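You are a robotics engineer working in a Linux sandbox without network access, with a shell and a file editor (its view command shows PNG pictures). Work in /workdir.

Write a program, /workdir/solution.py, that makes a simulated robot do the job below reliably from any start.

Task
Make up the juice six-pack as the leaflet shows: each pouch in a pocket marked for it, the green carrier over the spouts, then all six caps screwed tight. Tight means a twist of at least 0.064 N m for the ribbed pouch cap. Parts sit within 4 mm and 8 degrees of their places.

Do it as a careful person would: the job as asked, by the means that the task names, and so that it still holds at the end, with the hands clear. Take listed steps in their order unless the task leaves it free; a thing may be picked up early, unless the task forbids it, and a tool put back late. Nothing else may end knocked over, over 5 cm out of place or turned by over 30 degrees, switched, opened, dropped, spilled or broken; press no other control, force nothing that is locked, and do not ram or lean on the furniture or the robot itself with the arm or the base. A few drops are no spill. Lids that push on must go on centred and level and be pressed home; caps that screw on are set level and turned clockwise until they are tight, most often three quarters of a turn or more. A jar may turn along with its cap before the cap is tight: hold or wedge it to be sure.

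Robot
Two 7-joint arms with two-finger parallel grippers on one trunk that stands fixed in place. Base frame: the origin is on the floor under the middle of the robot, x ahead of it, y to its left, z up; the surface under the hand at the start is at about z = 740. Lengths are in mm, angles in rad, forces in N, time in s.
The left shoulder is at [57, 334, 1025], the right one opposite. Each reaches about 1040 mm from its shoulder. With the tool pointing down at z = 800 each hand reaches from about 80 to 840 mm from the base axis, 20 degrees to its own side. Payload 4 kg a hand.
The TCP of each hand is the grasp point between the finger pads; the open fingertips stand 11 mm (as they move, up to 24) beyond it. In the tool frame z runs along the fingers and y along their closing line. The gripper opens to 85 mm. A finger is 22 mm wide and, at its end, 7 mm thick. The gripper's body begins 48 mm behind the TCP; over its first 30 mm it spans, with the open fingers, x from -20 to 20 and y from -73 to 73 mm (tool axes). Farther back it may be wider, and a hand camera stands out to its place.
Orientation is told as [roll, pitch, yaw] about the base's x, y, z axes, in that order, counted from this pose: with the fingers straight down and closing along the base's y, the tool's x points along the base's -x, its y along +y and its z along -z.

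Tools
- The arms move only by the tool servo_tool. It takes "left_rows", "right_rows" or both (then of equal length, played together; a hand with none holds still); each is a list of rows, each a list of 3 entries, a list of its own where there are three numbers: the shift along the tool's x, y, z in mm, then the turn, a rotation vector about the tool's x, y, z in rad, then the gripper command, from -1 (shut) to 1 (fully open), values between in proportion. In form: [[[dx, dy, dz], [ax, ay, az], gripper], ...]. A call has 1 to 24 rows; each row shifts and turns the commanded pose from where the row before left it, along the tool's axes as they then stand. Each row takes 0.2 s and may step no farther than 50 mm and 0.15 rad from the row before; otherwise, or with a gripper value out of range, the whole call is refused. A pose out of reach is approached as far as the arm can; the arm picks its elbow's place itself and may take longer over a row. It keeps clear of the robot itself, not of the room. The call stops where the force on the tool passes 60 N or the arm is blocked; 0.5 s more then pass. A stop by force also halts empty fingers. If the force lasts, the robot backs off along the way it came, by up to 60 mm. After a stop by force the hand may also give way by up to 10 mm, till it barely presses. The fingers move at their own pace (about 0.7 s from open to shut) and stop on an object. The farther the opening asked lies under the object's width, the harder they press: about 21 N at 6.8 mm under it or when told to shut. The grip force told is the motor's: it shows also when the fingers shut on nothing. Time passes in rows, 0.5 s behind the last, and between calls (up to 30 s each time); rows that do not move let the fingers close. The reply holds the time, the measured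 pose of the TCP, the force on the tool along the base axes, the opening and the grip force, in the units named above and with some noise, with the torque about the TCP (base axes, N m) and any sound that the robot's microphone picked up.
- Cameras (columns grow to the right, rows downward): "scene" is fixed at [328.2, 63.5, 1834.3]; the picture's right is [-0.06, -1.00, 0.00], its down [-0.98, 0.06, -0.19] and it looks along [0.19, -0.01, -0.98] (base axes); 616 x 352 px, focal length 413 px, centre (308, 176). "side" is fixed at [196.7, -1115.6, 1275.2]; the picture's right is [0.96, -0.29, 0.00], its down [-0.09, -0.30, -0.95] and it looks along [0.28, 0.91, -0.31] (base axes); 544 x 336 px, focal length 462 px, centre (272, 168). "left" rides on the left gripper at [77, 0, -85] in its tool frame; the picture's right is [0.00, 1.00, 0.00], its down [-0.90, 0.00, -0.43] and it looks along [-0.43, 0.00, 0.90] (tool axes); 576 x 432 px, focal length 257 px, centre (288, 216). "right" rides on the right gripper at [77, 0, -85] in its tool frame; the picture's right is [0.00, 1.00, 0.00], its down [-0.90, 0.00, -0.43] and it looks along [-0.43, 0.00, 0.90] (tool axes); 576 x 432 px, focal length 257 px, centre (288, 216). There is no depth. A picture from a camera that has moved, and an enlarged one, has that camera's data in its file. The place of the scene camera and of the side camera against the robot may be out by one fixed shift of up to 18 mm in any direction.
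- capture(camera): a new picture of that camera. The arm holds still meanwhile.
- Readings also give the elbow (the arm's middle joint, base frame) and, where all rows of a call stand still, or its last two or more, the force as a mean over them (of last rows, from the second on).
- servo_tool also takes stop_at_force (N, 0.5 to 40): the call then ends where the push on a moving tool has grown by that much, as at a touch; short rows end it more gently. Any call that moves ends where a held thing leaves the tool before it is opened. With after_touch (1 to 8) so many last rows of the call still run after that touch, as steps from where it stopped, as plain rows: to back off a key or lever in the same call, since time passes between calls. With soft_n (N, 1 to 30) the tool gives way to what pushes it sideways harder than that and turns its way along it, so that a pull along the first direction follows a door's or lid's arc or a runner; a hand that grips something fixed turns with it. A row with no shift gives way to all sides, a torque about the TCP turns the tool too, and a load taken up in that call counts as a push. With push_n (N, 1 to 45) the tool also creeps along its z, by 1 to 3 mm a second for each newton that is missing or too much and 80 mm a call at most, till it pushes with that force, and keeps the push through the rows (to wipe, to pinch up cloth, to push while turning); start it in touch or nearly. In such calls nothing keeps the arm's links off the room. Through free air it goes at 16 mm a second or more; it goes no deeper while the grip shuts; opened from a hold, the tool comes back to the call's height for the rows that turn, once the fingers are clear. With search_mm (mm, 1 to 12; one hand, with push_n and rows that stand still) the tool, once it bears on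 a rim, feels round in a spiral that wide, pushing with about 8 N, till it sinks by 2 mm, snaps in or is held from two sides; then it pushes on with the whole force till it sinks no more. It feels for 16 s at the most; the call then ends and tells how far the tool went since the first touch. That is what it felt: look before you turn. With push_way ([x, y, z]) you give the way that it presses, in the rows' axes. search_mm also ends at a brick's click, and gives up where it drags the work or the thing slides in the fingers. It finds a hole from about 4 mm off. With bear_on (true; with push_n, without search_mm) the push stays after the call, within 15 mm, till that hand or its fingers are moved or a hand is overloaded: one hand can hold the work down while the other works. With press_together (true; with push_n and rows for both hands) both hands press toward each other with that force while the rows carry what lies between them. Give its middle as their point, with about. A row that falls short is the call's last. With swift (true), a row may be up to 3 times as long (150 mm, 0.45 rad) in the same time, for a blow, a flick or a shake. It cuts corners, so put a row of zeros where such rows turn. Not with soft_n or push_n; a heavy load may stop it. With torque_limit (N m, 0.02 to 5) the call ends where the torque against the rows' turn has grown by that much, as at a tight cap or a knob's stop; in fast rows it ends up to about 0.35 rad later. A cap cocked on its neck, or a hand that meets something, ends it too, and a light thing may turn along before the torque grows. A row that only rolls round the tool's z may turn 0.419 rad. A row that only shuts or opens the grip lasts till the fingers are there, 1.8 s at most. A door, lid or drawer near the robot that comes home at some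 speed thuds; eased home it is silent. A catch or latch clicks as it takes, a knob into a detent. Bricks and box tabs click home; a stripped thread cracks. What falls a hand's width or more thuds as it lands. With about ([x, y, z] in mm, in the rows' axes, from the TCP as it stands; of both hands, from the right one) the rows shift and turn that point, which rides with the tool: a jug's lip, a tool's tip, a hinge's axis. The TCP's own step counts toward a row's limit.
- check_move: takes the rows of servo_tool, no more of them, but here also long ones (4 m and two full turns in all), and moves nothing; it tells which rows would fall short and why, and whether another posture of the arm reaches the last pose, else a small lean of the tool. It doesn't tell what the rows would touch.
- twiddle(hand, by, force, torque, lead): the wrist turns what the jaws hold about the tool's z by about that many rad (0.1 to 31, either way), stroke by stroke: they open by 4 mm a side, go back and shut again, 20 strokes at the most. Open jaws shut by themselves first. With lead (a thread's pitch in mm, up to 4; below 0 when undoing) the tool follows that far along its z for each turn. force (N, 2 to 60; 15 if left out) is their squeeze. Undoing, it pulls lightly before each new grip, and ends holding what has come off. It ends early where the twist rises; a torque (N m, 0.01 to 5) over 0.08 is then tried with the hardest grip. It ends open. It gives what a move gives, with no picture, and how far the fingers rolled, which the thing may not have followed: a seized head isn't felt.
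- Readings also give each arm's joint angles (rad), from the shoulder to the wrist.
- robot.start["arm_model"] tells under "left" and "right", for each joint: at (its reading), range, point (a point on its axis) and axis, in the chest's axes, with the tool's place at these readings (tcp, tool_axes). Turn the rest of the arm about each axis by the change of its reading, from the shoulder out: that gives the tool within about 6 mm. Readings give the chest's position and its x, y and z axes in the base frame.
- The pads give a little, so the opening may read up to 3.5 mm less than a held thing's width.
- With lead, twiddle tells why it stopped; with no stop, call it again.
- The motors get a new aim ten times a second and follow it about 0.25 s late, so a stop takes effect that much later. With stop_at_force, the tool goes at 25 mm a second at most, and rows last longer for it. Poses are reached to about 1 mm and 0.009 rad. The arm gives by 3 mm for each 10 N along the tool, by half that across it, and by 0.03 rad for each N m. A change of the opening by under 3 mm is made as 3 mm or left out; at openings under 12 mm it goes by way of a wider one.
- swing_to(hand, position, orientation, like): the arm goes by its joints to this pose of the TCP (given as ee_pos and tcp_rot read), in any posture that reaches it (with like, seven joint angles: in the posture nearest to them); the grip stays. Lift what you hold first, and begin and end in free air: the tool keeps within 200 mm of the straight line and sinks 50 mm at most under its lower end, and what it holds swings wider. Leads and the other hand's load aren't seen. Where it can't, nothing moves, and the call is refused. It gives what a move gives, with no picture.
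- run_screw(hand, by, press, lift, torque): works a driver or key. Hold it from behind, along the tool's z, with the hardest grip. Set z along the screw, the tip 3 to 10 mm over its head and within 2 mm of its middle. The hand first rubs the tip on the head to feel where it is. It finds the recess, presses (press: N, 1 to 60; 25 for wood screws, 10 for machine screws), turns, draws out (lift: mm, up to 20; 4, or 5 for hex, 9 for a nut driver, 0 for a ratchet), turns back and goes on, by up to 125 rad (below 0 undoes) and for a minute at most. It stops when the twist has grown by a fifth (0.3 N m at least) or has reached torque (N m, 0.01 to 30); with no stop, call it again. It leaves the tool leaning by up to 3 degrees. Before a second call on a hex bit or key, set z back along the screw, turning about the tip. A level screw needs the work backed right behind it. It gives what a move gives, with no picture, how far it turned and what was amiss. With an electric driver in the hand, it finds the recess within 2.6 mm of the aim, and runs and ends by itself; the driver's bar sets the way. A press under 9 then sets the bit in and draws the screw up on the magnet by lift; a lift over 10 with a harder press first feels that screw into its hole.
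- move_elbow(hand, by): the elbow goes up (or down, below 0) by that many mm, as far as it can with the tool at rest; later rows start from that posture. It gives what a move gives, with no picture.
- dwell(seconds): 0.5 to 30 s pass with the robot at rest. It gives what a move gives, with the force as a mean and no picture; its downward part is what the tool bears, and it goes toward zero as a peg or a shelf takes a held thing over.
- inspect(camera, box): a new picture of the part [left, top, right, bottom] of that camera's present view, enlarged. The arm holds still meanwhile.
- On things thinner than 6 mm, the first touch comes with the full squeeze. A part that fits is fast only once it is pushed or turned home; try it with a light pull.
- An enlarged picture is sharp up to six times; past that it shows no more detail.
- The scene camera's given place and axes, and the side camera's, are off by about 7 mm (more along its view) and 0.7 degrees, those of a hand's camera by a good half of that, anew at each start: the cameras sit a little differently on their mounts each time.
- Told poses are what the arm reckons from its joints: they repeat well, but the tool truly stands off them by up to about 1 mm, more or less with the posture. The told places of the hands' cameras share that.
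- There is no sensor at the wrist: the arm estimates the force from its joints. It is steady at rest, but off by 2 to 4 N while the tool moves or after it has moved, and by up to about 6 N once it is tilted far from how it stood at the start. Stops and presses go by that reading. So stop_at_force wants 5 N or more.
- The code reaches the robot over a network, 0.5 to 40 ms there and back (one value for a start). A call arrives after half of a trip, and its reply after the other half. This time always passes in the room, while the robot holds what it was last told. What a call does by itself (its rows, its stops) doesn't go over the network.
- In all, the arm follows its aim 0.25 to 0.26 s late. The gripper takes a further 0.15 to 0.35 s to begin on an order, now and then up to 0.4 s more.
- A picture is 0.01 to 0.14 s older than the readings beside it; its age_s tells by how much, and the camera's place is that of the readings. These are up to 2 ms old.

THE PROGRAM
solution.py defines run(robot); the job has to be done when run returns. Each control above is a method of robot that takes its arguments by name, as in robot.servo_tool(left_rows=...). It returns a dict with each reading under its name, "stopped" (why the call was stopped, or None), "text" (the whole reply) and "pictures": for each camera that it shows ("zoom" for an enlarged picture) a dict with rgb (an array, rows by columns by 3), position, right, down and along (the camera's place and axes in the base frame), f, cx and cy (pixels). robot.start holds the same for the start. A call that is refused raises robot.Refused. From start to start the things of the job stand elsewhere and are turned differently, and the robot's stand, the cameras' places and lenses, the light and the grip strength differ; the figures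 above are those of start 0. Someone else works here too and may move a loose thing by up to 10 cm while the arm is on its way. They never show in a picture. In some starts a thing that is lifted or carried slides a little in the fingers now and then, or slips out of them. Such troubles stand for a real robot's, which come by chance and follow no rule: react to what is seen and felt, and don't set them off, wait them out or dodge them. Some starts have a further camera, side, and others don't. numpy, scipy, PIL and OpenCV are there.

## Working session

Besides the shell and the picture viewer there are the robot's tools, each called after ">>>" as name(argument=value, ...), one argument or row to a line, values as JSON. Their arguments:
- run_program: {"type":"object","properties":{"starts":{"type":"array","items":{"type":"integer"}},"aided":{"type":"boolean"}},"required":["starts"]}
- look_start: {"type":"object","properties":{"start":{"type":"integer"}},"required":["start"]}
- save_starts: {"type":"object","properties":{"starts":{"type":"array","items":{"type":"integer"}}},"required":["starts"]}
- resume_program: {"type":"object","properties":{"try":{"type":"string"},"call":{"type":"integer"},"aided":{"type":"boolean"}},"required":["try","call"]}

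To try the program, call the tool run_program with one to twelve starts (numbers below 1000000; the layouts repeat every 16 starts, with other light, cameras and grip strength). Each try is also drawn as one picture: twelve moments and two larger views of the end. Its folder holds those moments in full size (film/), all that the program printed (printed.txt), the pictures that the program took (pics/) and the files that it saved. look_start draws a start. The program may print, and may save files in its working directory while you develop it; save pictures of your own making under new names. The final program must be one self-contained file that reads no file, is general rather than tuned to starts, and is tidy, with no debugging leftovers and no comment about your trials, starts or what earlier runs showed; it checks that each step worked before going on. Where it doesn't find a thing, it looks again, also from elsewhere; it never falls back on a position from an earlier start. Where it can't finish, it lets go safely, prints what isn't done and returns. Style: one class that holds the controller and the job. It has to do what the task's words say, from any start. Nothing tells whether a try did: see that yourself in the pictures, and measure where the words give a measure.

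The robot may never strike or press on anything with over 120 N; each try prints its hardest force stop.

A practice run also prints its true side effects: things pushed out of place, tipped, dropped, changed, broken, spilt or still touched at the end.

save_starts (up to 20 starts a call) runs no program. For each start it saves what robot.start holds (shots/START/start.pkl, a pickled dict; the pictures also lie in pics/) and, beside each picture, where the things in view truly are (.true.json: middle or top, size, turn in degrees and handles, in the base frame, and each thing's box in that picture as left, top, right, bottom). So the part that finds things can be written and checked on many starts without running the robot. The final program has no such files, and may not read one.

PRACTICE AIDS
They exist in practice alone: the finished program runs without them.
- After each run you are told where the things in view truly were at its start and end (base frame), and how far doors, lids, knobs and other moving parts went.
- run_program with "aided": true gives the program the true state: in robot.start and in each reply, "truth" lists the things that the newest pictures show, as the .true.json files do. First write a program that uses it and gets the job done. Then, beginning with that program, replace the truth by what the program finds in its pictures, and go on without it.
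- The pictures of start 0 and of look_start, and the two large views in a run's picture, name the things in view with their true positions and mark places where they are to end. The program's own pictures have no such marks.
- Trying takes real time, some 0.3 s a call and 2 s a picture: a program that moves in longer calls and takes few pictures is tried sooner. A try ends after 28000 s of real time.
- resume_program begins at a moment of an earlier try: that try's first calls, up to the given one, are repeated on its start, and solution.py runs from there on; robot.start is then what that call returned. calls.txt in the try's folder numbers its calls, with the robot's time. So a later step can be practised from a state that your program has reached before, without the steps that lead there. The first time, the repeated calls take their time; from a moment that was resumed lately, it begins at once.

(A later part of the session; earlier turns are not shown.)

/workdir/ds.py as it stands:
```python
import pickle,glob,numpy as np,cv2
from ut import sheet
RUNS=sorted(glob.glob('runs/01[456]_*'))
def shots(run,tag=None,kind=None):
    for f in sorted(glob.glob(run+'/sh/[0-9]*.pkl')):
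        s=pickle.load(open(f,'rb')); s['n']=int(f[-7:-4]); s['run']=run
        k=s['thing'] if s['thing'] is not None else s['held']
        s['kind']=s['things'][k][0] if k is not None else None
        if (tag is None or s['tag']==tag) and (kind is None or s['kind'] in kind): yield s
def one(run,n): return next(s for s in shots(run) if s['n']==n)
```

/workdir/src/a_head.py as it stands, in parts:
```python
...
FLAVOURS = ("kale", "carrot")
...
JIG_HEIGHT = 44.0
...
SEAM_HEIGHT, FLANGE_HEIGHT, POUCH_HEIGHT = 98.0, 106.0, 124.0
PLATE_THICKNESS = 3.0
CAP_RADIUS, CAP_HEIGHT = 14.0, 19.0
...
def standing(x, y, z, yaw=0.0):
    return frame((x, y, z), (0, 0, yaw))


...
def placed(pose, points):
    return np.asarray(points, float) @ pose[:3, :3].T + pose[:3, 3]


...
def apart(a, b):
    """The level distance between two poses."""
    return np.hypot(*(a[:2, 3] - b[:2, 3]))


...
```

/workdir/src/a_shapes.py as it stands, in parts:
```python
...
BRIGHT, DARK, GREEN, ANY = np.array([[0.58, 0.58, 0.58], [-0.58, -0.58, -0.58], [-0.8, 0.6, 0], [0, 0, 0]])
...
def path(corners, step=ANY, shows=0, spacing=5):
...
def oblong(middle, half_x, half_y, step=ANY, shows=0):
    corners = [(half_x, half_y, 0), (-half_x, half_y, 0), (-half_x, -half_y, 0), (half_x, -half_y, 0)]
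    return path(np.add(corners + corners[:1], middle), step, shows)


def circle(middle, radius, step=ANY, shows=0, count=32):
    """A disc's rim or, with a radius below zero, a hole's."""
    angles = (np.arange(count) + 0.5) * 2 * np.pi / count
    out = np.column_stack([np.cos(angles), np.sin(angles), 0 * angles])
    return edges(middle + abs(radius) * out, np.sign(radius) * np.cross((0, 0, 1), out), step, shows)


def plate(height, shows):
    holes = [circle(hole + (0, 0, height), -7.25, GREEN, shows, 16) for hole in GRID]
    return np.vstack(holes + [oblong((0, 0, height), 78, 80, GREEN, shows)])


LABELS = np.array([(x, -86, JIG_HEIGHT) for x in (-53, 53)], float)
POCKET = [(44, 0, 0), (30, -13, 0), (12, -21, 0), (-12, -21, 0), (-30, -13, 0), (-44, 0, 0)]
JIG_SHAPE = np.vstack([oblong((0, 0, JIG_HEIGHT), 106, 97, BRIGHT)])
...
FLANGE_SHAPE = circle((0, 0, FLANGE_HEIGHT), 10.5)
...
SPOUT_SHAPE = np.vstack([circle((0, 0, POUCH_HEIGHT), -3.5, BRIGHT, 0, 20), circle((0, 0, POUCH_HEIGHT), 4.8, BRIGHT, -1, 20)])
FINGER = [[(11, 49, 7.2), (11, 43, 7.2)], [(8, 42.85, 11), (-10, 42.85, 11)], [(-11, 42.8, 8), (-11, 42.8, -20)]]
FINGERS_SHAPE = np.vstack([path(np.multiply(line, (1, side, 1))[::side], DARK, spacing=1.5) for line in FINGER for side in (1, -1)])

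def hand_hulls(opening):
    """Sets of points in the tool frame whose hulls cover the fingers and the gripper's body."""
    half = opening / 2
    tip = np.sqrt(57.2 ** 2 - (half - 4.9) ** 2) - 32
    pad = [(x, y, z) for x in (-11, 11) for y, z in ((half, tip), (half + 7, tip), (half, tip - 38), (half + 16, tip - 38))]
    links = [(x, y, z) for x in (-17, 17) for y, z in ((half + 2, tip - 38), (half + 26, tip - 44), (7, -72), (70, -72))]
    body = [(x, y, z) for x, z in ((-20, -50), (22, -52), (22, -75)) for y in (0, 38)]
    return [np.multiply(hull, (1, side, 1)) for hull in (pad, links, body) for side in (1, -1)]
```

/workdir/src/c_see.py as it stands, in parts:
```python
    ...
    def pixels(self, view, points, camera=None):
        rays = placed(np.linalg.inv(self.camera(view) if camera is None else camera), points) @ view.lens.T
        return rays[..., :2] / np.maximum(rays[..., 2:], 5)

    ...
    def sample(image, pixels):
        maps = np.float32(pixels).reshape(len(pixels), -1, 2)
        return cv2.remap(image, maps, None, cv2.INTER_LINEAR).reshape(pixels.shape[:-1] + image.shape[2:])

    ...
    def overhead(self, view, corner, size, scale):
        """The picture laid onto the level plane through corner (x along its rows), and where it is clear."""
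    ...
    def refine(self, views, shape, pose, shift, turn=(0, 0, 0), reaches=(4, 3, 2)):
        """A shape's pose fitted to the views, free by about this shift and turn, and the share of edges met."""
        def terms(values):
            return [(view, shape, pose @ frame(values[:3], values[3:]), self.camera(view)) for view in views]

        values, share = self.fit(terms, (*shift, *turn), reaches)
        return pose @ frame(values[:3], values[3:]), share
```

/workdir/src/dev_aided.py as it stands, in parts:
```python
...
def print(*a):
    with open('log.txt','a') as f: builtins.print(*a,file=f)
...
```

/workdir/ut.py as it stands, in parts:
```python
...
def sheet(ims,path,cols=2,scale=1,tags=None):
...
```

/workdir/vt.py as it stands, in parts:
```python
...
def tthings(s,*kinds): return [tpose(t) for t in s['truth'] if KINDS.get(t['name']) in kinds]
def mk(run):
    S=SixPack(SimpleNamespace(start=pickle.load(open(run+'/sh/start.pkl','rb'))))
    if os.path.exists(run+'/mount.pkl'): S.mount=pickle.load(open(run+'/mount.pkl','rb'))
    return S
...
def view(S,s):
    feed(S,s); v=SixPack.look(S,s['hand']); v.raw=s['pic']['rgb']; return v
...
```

View /workdir/v/a.png

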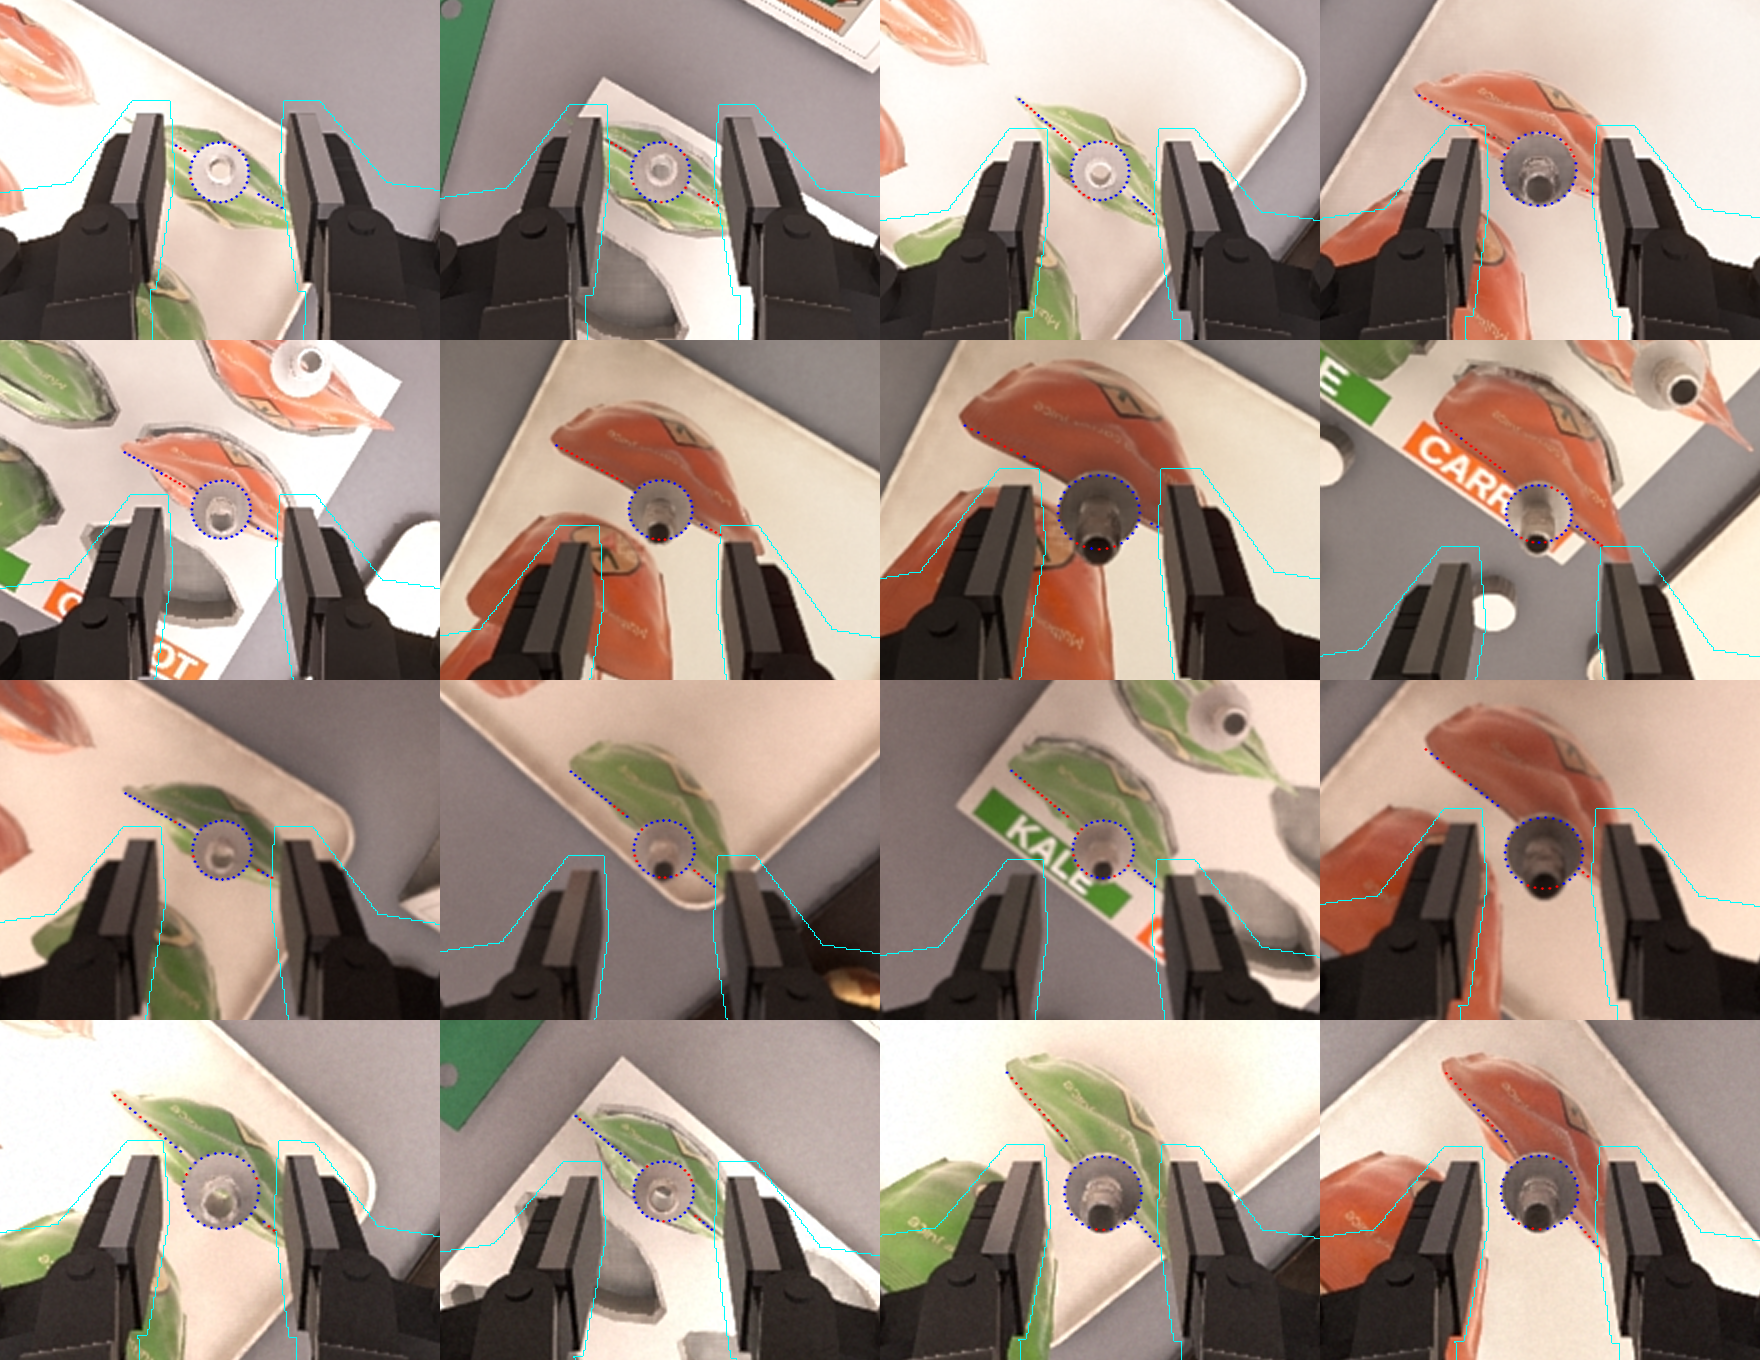

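```bash
cd /workdir && cat > q.py <<'E'
from vt import *
import warnings; warnings.simplefilter('ignore')
RR=[r for r in RUNS if not r.endswith('015_start13')]
def col(S,v,pts):
    px=S.pixels(v,pts); c=S.sample(v.rgb,px)/v.grey
    return np.where(S.sample(v.clear,px)>0,np.clip((1-c[...,2]/c[...,:2].max(-1))/0.3,0,1),np.nan)
D=np.radians(np.arange(-15,15.1,.5))
def grid(xs,zs): return np.array([(s*x,0,z) for s in(1,-1) for x in xs for z in zs],float)
def yaw(S,V,P,ins,out,w):
    sc=0
    for v in V:
        for pts,k in((ins,1),(out,-w)):
            c=col(S,v,np.array([placed(P@standing(0,0,0,d),pts) for d in D]))
            ok=np.isfinite(c).all(0); sc=sc+k*c[:,ok].sum(1)
    sc=ndimage.gaussian_filter1d(sc+0*D,2,mode='nearest')
    return np.degrees(D[sc.argmax()])
CF={'a':(grid(range(22,44,2),(88,91,94,97)),grid(range(22,44,2),(99,102,105,108)),.5),
    'b':(grid(range(22,44,2),(88,91,94,97)),grid(range(22,44,2),(99,102,105,108)),0),
    'c':(grid(range(30,44,2),range(30,98,5)),grid(range(30,44,2),(100,103,106,109)),1),
    'd':(grid(range(22,44,2),(76,82,88,94)),grid(range(22,44,2),(102,108,114,120)),1)}
R={}
for run in RR:
    S=mk(run); A=list(shots(run)); SV=[view(S,s) for s in A[:4]]
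    for v in SV: v.grey=np.median(v.rgb[v.clear>0],0)
    grey={v.hand:v.grey for v in SV}
    for i,s in enumerate(A):
        if s['tag']!='locate' or s['kind'] not in FLAVOURS or A[i+1]['tag']!='locate' or A[i+2]['tag']!='lifted': continue
        k,P,seat=s['things'][s['thing']]; V=[view(S,s),view(S,A[i+1])]
        for v in V: v.grey=grey[v.hand]
        T=min(tthings(s,k),key=lambda p:apart(p,P))
        r,sh=S.refine(V,FLANGE_SHAPE,T,(2,2,0)); rs,_=S.refine(SV,FLANGE_SHAPE,T,(1,1,0),reaches=(2,2))
        for n,c in CF.items(): R.setdefault(n,[]).append((yaw(S,V[:1],r,*c),yaw(S,V,r,*c),yaw(S,SV,rs,*c),yaw(S,SV+V,r,*c)))
for k,a in R.items():
    a=np.array(a); print(k,len(a)); print(np.percentile(a,[0,5,25,50,75,95,100],axis=0).T)
E
python3 q.py
```

```text
a 97
[[-15.   -7.6   0.5   1.    1.5   6.1  15. ]
 [-15.   -1.    0.5   1.    1.5   2.5   6.5]
 [ -9.5  -7.5  -0.5   0.5   1.5   5.5   7. ]
 [ -9.   -0.5   0.5   1.    1.5   2.    3.5]]
b 97
[[-15.   -9.   -1.5  -1.    0.5   7.5  15. ]
 [-15.   -4.2  -1.5  -1.    0.    2.2  11. ]
 [-15.   -8.5  -1.5   0.5   1.    6.    8.5]
 [ -8.   -6.   -1.5   0.    0.5   2.    7.5]]
c 97
[[-9.  -2.6  0.5  1.5  2.5  3.5  9. ]
 [-9.  -3.5  1.   2.   2.5  3.5 10.5]
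 [-8.  -1.5  0.   0.5  1.   2.6  7.5]
 [-5.5 -1.   0.5  1.5  2.   2.5  3. ]]
d 97
[[-15.   -4.3   1.    2.    2.5   5.7  15. ]
 [-15.   -0.5   1.    2.    2.5   3.6  10. ]
 [-15.   -3.6  -0.5   1.    1.5   5.   15. ]
 [ -9.5  -0.5   1.    1.5   2.    2.5   4. ]]
```

```bash
cd /workdir && cat > q2.py <<'E'
exec(open('q.py').read().split("CF=")[0])
xs=np.arange(-52,52.1,1); ys=np.arange(-26,26.1,1); zs=np.array([2,10,20,30,45,60,75,85,92,96,99,102])
G=np.stack(np.meshgrid(xs,ys,zs,indexing='ij'),-1).reshape(len(xs),-1,3)
acc=[]
for run in RR:
    S=mk(run); A=list(shots(run)); SV=[view(S,s) for s in A[:4]]
    for v in SV: v.grey=np.median(v.rgb[v.clear>0],0)
    grey={v.hand:v.grey for v in SV}
    for s in A:
        if s['tag']!='locate' or s['kind'] not in FLAVOURS or s['things'][s['thing']][2]: continue
        v=view(S,s); v.grey=grey[v.hand]
        for T in tthings(s,*FLAVOURS):
            if T[2,3]>750: continue
            r,sh=S.refine([v],FLANGE_SHAPE,T,(1,1,0),reaches=(2,2))
            if sh>.6:
                if r[1,0]>0: r=r@standing(0,0,0,np.pi)
                acc.append(np.float16(col(S,v,placed(r,G))))
a=np.array(acc); print(a.shape)
m=(np.nansum(a<.5,0)/np.isfinite(a).sum(0)).reshape(len(xs),len(ys),len(zs))
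ims=[255*np.clip(1-m[:,:,k].T[::-1]*2,0,1) for k in range(len(zs))]
sheet(ims,'v/a.png',3,5,list(zs))
for k,z in enumerate(zs):
    o=m[:,:,k]<.1
    print(z,[ (int(xs[o.any(1)].min()),int(xs[o.any(1)].max())) if o.any() else None],[(x,(ys[o[x+52]].min(),ys[o[x+52]].max())) for x in (-40,-30,-15,0,15,30,40) if o[x+52].any()])
E
python3 q2.py | sed 's/np.float64//g'
```

```text
(412, 105, 636)
2 [(-41, 33)] [(-40, ((-11.0), (-5.0))), (-30, ((-15.0), (2.0))), (-15, ((-16.0), (12.0))), (0, ((-4.0), (13.0))), (15, ((-3.0), (11.0))), (30, ((-5.0), (3.0)))]
10 [(-41, 36)] [(-40, ((-9.0), (-4.0))), (-30, ((-14.0), (3.0))), (-15, ((-16.0), (12.0))), (0, ((-4.0), (14.0))), (15, ((-2.0), (12.0))), (30, ((-7.0), (4.0)))]
20 [(-41, 37)] [(-40, ((-7.0), (-3.0))), (-30, ((-13.0), (5.0))), (-15, ((-16.0), (13.0))), (0, ((-3.0), (15.0))), (15, ((-1.0), (13.0))), (30, ((-8.0), (6.0)))]
30 [(-40, 38)] [(-40, ((-2.0), (-2.0))), (-30, ((-10.0), (7.0))), (-15, ((-16.0), (14.0))), (0, ((-1.0), (16.0))), (15, ((0.0), (14.0))), (30, ((-9.0), (7.0)))]
45 [(-33, 40)] [(-30, ((3.0), (8.0))), (-15, ((-16.0), (16.0))), (0, ((3.0), (16.0))), (15, ((2.0), (15.0))), (30, ((-10.0), (7.0))), (40, ((-3.0), (-1.0)))]
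60 [(-29, 42)] [(-15, ((0.0), (14.0))), (0, ((4.0), (15.0))), (15, ((2.0), (13.0))), (30, ((-8.0), (7.0))), (40, ((-3.0), (1.0)))]
75 [(-39, 42)] [(-15, ((8.0), (12.0))), (0, ((7.0), (15.0))), (15, ((2.0), (13.0))), (30, ((-5.0), (7.0))), (40, ((-2.0), (1.0)))]
85 [(-42, 43)] [(-40, ((-1.0), (-1.0))), (-30, ((-1.0), (2.0))), (0, ((11.0), (14.0))), (15, ((1.0), (11.0))), (30, ((-3.0), (6.0))), (40, ((-2.0), (2.0)))]
92 [(-38, 43)] [(-30, ((0.0), (2.0))), (0, ((11.0), (13.0))), (15, ((-1.0), (10.0))), (30, ((-1.0), (5.0))), (40, ((-1.0), (2.0)))]
96 [(-35, 41)] [(-30, ((0.0), (1.0))), (0, ((11.0), (13.0))), (15, ((-1.0), (10.0))), (30, ((1.0), (5.0))), (40, ((0.0), (1.0)))]
99 [(-30, 39)] [(-30, ((0.0), (0.0))), (0, ((12.0), (12.0))), (15, ((0.0), (12.0))), (30, ((2.0), (5.0)))]
102 [(-19, 35)] [(-15, ((4.0), (4.0))), (15, ((3.0), (11.0))), (30, ((3.0), (4.0)))]
```

View /workdir/v/a.png

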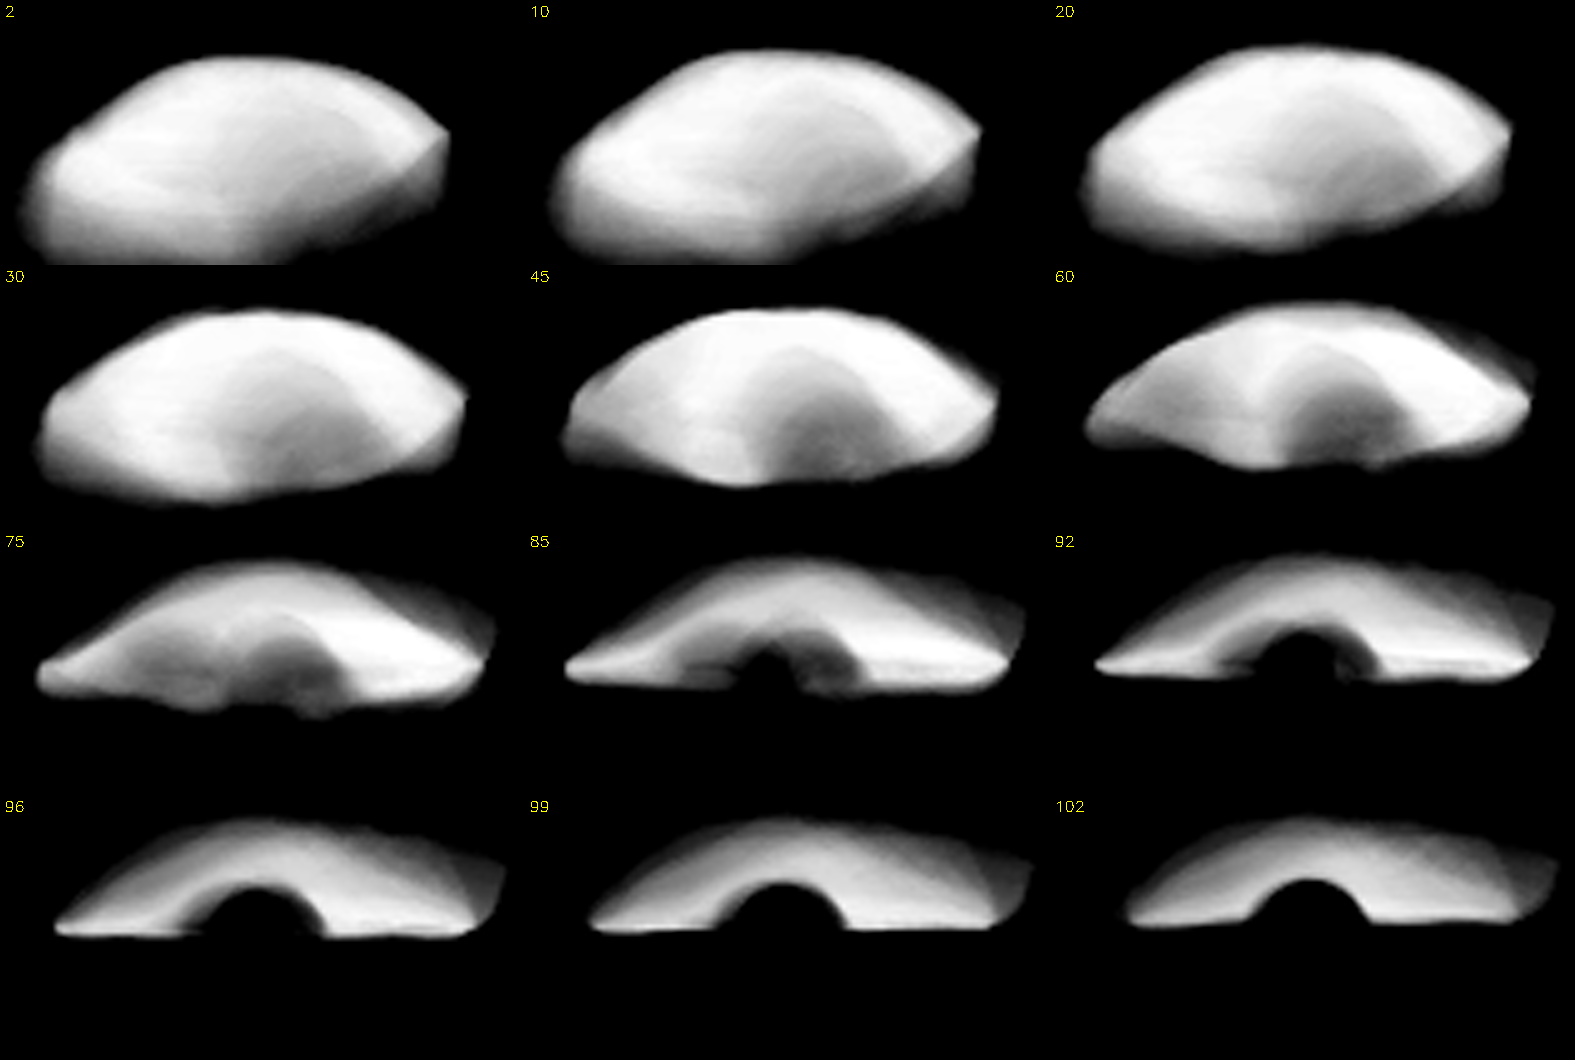

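```bash
cd /workdir && cat > q2.py <<'E'
exec(open('q.py').read().split("def col")[0])
D=np.radians(np.arange(-15,15.1,1))
def ring(z,t,w=43): return [(x,s*(1+t*(1-(x/w)**2)),z) for x in np.linspace(-w,w,9) for s in(1,-1)]
def yaw(S,V,P,pieces):
    sc=np.zeros(len(D))
    for v in V:
        c=v.rgb/v.grey; m=(np.clip((1-c[...,2]/c[...,:2].max(-1))/0.3,0,1)-.5)*v.clear
        for i,d in enumerate(D):
            im=np.zeros(m.shape,np.uint8)
            for p in pieces: cv2.fillConvexPoly(im,cv2.convexHull(np.int32(16*S.pixels(v,placed(P@standing(0,0,0,d),p)))),255,cv2.LINE_AA,4)
            sc[i]+=np.vdot(im,m)
    sc=ndimage.gaussian_filter1d(sc,1,mode='nearest')
    return np.degrees(D[sc.argmax()])
CF={'hull':[ring(2,15,40)+ring(50,16,42)+ring(98,0)],
    'two':[ring(2,15,40)+ring(50,16,42)+ring(88,0),ring(80,0)+ring(98,0)],
    'thin':[ring(4,13,39)+ring(50,14,41)+ring(97,0,42)]}
R={}
for run in RR:
    S=mk(run); A=list(shots(run)); SV=[view(S,s) for s in A[:4]]
    for v in SV: v.grey=np.median(v.rgb[v.clear>0],0)
    grey={v.hand:v.grey for v in SV}
    for i,s in enumerate(A):
        if s['tag']!='locate' or s['kind'] not in FLAVOURS or A[i+1]['tag']!='locate' or A[i+2]['tag']!='lifted': continue
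        k,P,seat=s['things'][s['thing']]; V=[view(S,s),view(S,A[i+1])]
        for v in V: v.grey=grey[v.hand]
        T=min(tthings(s,k),key=lambda p:apart(p,P))
        r,sh=S.refine(V,FLANGE_SHAPE,T,(2,2,0)); rs,_=S.refine(SV,FLANGE_SHAPE,T,(1,1,0),reaches=(2,2))
        for n,c in CF.items(): R.setdefault(n,[]).append((yaw(S,V[:1],r,c),yaw(S,V[1:],r,c),yaw(S,SV,rs,c)))
for k,a in R.items():
    a=np.array(a); print(k,len(a)); print(np.percentile(a,[0,5,25,50,75,95,100],axis=0).T)
E
time python3 q2.py
```

```text
hull 97
[[-4.  -2.   0.   0.   1.   2.   2. ]
 [-4.  -1.   0.   0.   1.   2.2  5. ]
 [-4.  -3.  -1.   0.   1.   2.   3. ]]
two 97
[[-4.  -1.   0.   0.   1.   1.   2. ]
 [-4.  -1.   0.   1.   1.   2.2  5. ]
 [-4.  -2.2 -1.   0.   1.   2.   2. ]]
thin 97
[[-3. -1.  0.  1.  1.  2.  2.]
 [-3. -1.  0.  0.  1.  3.  5.]
 [-3. -2. -1.  0.  1.  2.  3.]]
real	0m47.137s
user	0m46.749s
sys	0m0.552s
```

```bash
cd /workdir && df -h . | tail -1 && du -sh runs && cp -r src src_aided && python3 - <<'E'
s=open('src/a_shapes.py').read()
a=s.index('LABELS ='); b=s.index('FINGER = [')
s=s[:a]+'''JIG_SHAPE = oblong((0, 0, JIG_HEIGHT), 106, 97, BRIGHT)
POCKET = [(44, 0, 0), (30, -13, 0), (12, -21, 0), (-12, -21, 0), (-30, -13, 0), (-44, 0, 0)]
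EMPTY_JIG_SHAPE = np.vstack([JIG_SHAPE] + [path(np.multiply(POCKET, side) + pocket + (0, 9, JIG_HEIGHT))
                                           for pocket in GRID for side in (1, -1)])
PLATE_SHAPE = plate(PLATE_THICKNESS, 0)
CARRIER_SHAPE = np.vstack([plate(PLATE_THICKNESS, -1), plate(0, 1)])
CAP_SHAPE = circle((0, 0, CAP_HEIGHT), CAP_RADIUS - 0.1, BRIGHT)
FLANGE_SHAPE = circle((0, 0, FLANGE_HEIGHT), 10.5)
BORE_SHAPE = circle((0, 0, POUCH_HEIGHT), -3.5, BRIGHT, count=12)
POUCH_SHAPE = np.vstack([FLANGE_SHAPE, BORE_SHAPE] + [path([(14 * side, 0, SEAM_HEIGHT), (43 * side, 0, SEAM_HEIGHT)], spacing=4)
                                                      for side in (1, -1)])
'''+s[b:]
s=s.replace('''

def hand_hulls''','''
# For each kind: the shape to search for, the shape to fit, and how far it may be turned, in degrees.
LOOKS = {
    "jig": (JIG_SHAPE, JIG_SHAPE, 4),
    "carrier": (PLATE_SHAPE, CARRIER_SHAPE, 6),
    "cap": (CAP_SHAPE, CAP_SHAPE, 0),
    "kale": (POUCH_SHAPE, FLANGE_SHAPE, 6),
    "carrot": (POUCH_SHAPE, FLANGE_SHAPE, 6),
}

# Points that tell colours: on the jig's two labels, inside a pouch, and the corners of a pouch's hull.
LABELS = np.array([[(middle + x, -86 + y, JIG_HEIGHT) for x in range(-40, 41, 4) for y in (-5, 0, 5)] for middle in (-53, 53)], float)
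POUCH_INSIDE = np.array([(x, 0, z) for x in (-34, -28, -22, 22, 28, 34) for z in (70, 78, 86)], float)
POUCH_HULL = np.array([(half * x, side * (1 + bulge * (1 - x * x)), z) for z, half, bulge in ((3, 40, 14), (50, 42, 15), (97, 43, 0))
                       for x in np.linspace(-1, 1, 9) for side in (1, -1)])
WALL_SHAPE = path([(-220, 0, 0), (220, 0, 0)])


def hand_hulls''')
open('src/a_shapes.py','w').write(s)
E
cat > q.py <<'E'
from vt import *
import warnings; warnings.simplefilter('ignore')
RR=[r for r in RUNS if not r.endswith('015_start13')]
ims=[]
for run in RR:
    S=mk(run); V=[view(S,s) for s in list(shots(run))[:4]]
    L=[]
    for v in V:
        i,c=S.overhead(v,np.array([300,-500,740.]),(190,305),4)
        g=np.median(i[:120][c[:120]],0) if 0 else np.median(i[:,:125][c[:,:125]],0)
        L.append(np.where(c[...,None],i/g,np.nan))
    L=np.array(L); m=np.nanmin(L.min(-1),0)
    sl=np.nanmean(np.diff(ndimage.gaussian_filter1d(L[...,0],1.5,axis=1),axis=1),0)[:,10:120]
    prof=np.nanmedian(sl,1); ys=-500+4*np.arange(len(prof))+2
    k=np.nanargmax(np.where(ys>440,prof,-1)); print(run[5:],ys[k],np.round(prof[k],3),np.round(np.nanmax(np.where((ys>440)&(abs(ys-ys[k])>30),prof,-1)),3))
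    im=np.dstack([np.nan_to_num(m)*120]*3).clip(0,255); im[m>1.15,2]=0; im[k,:,0]=255
    ims.append(im.transpose(1,0,2)[::-1,::-1])
sheet(ims,'v/a.png',4,1.45,[r[5:] for r in RR])
E
python3 q.py
```

```text
/dev/vda        252G  3.3G   78G   5% /
1.8G	runs
014_start1 610 0.049 0.003
015_start0 610 0.048 0.006
015_start2 510 0.053 0.004
015_start6 510 0.059 0.005
016_start10 562 0.053 0.003
016_start11 562 0.048 0.005
016_start12 610 0.048 0.004
016_start13 510 0.058 0.004
016_start14 610 0.05 0.004
016_start15 610 0.059 0.005
016_start3 610 0.059 0.005
016_start4 610 0.049 0.006
016_start5 562 0.051 0.004
016_start7 562 0.046 0.007
016_start8 662 0.051 0.006
016_start9 510 0.064 0.004
```

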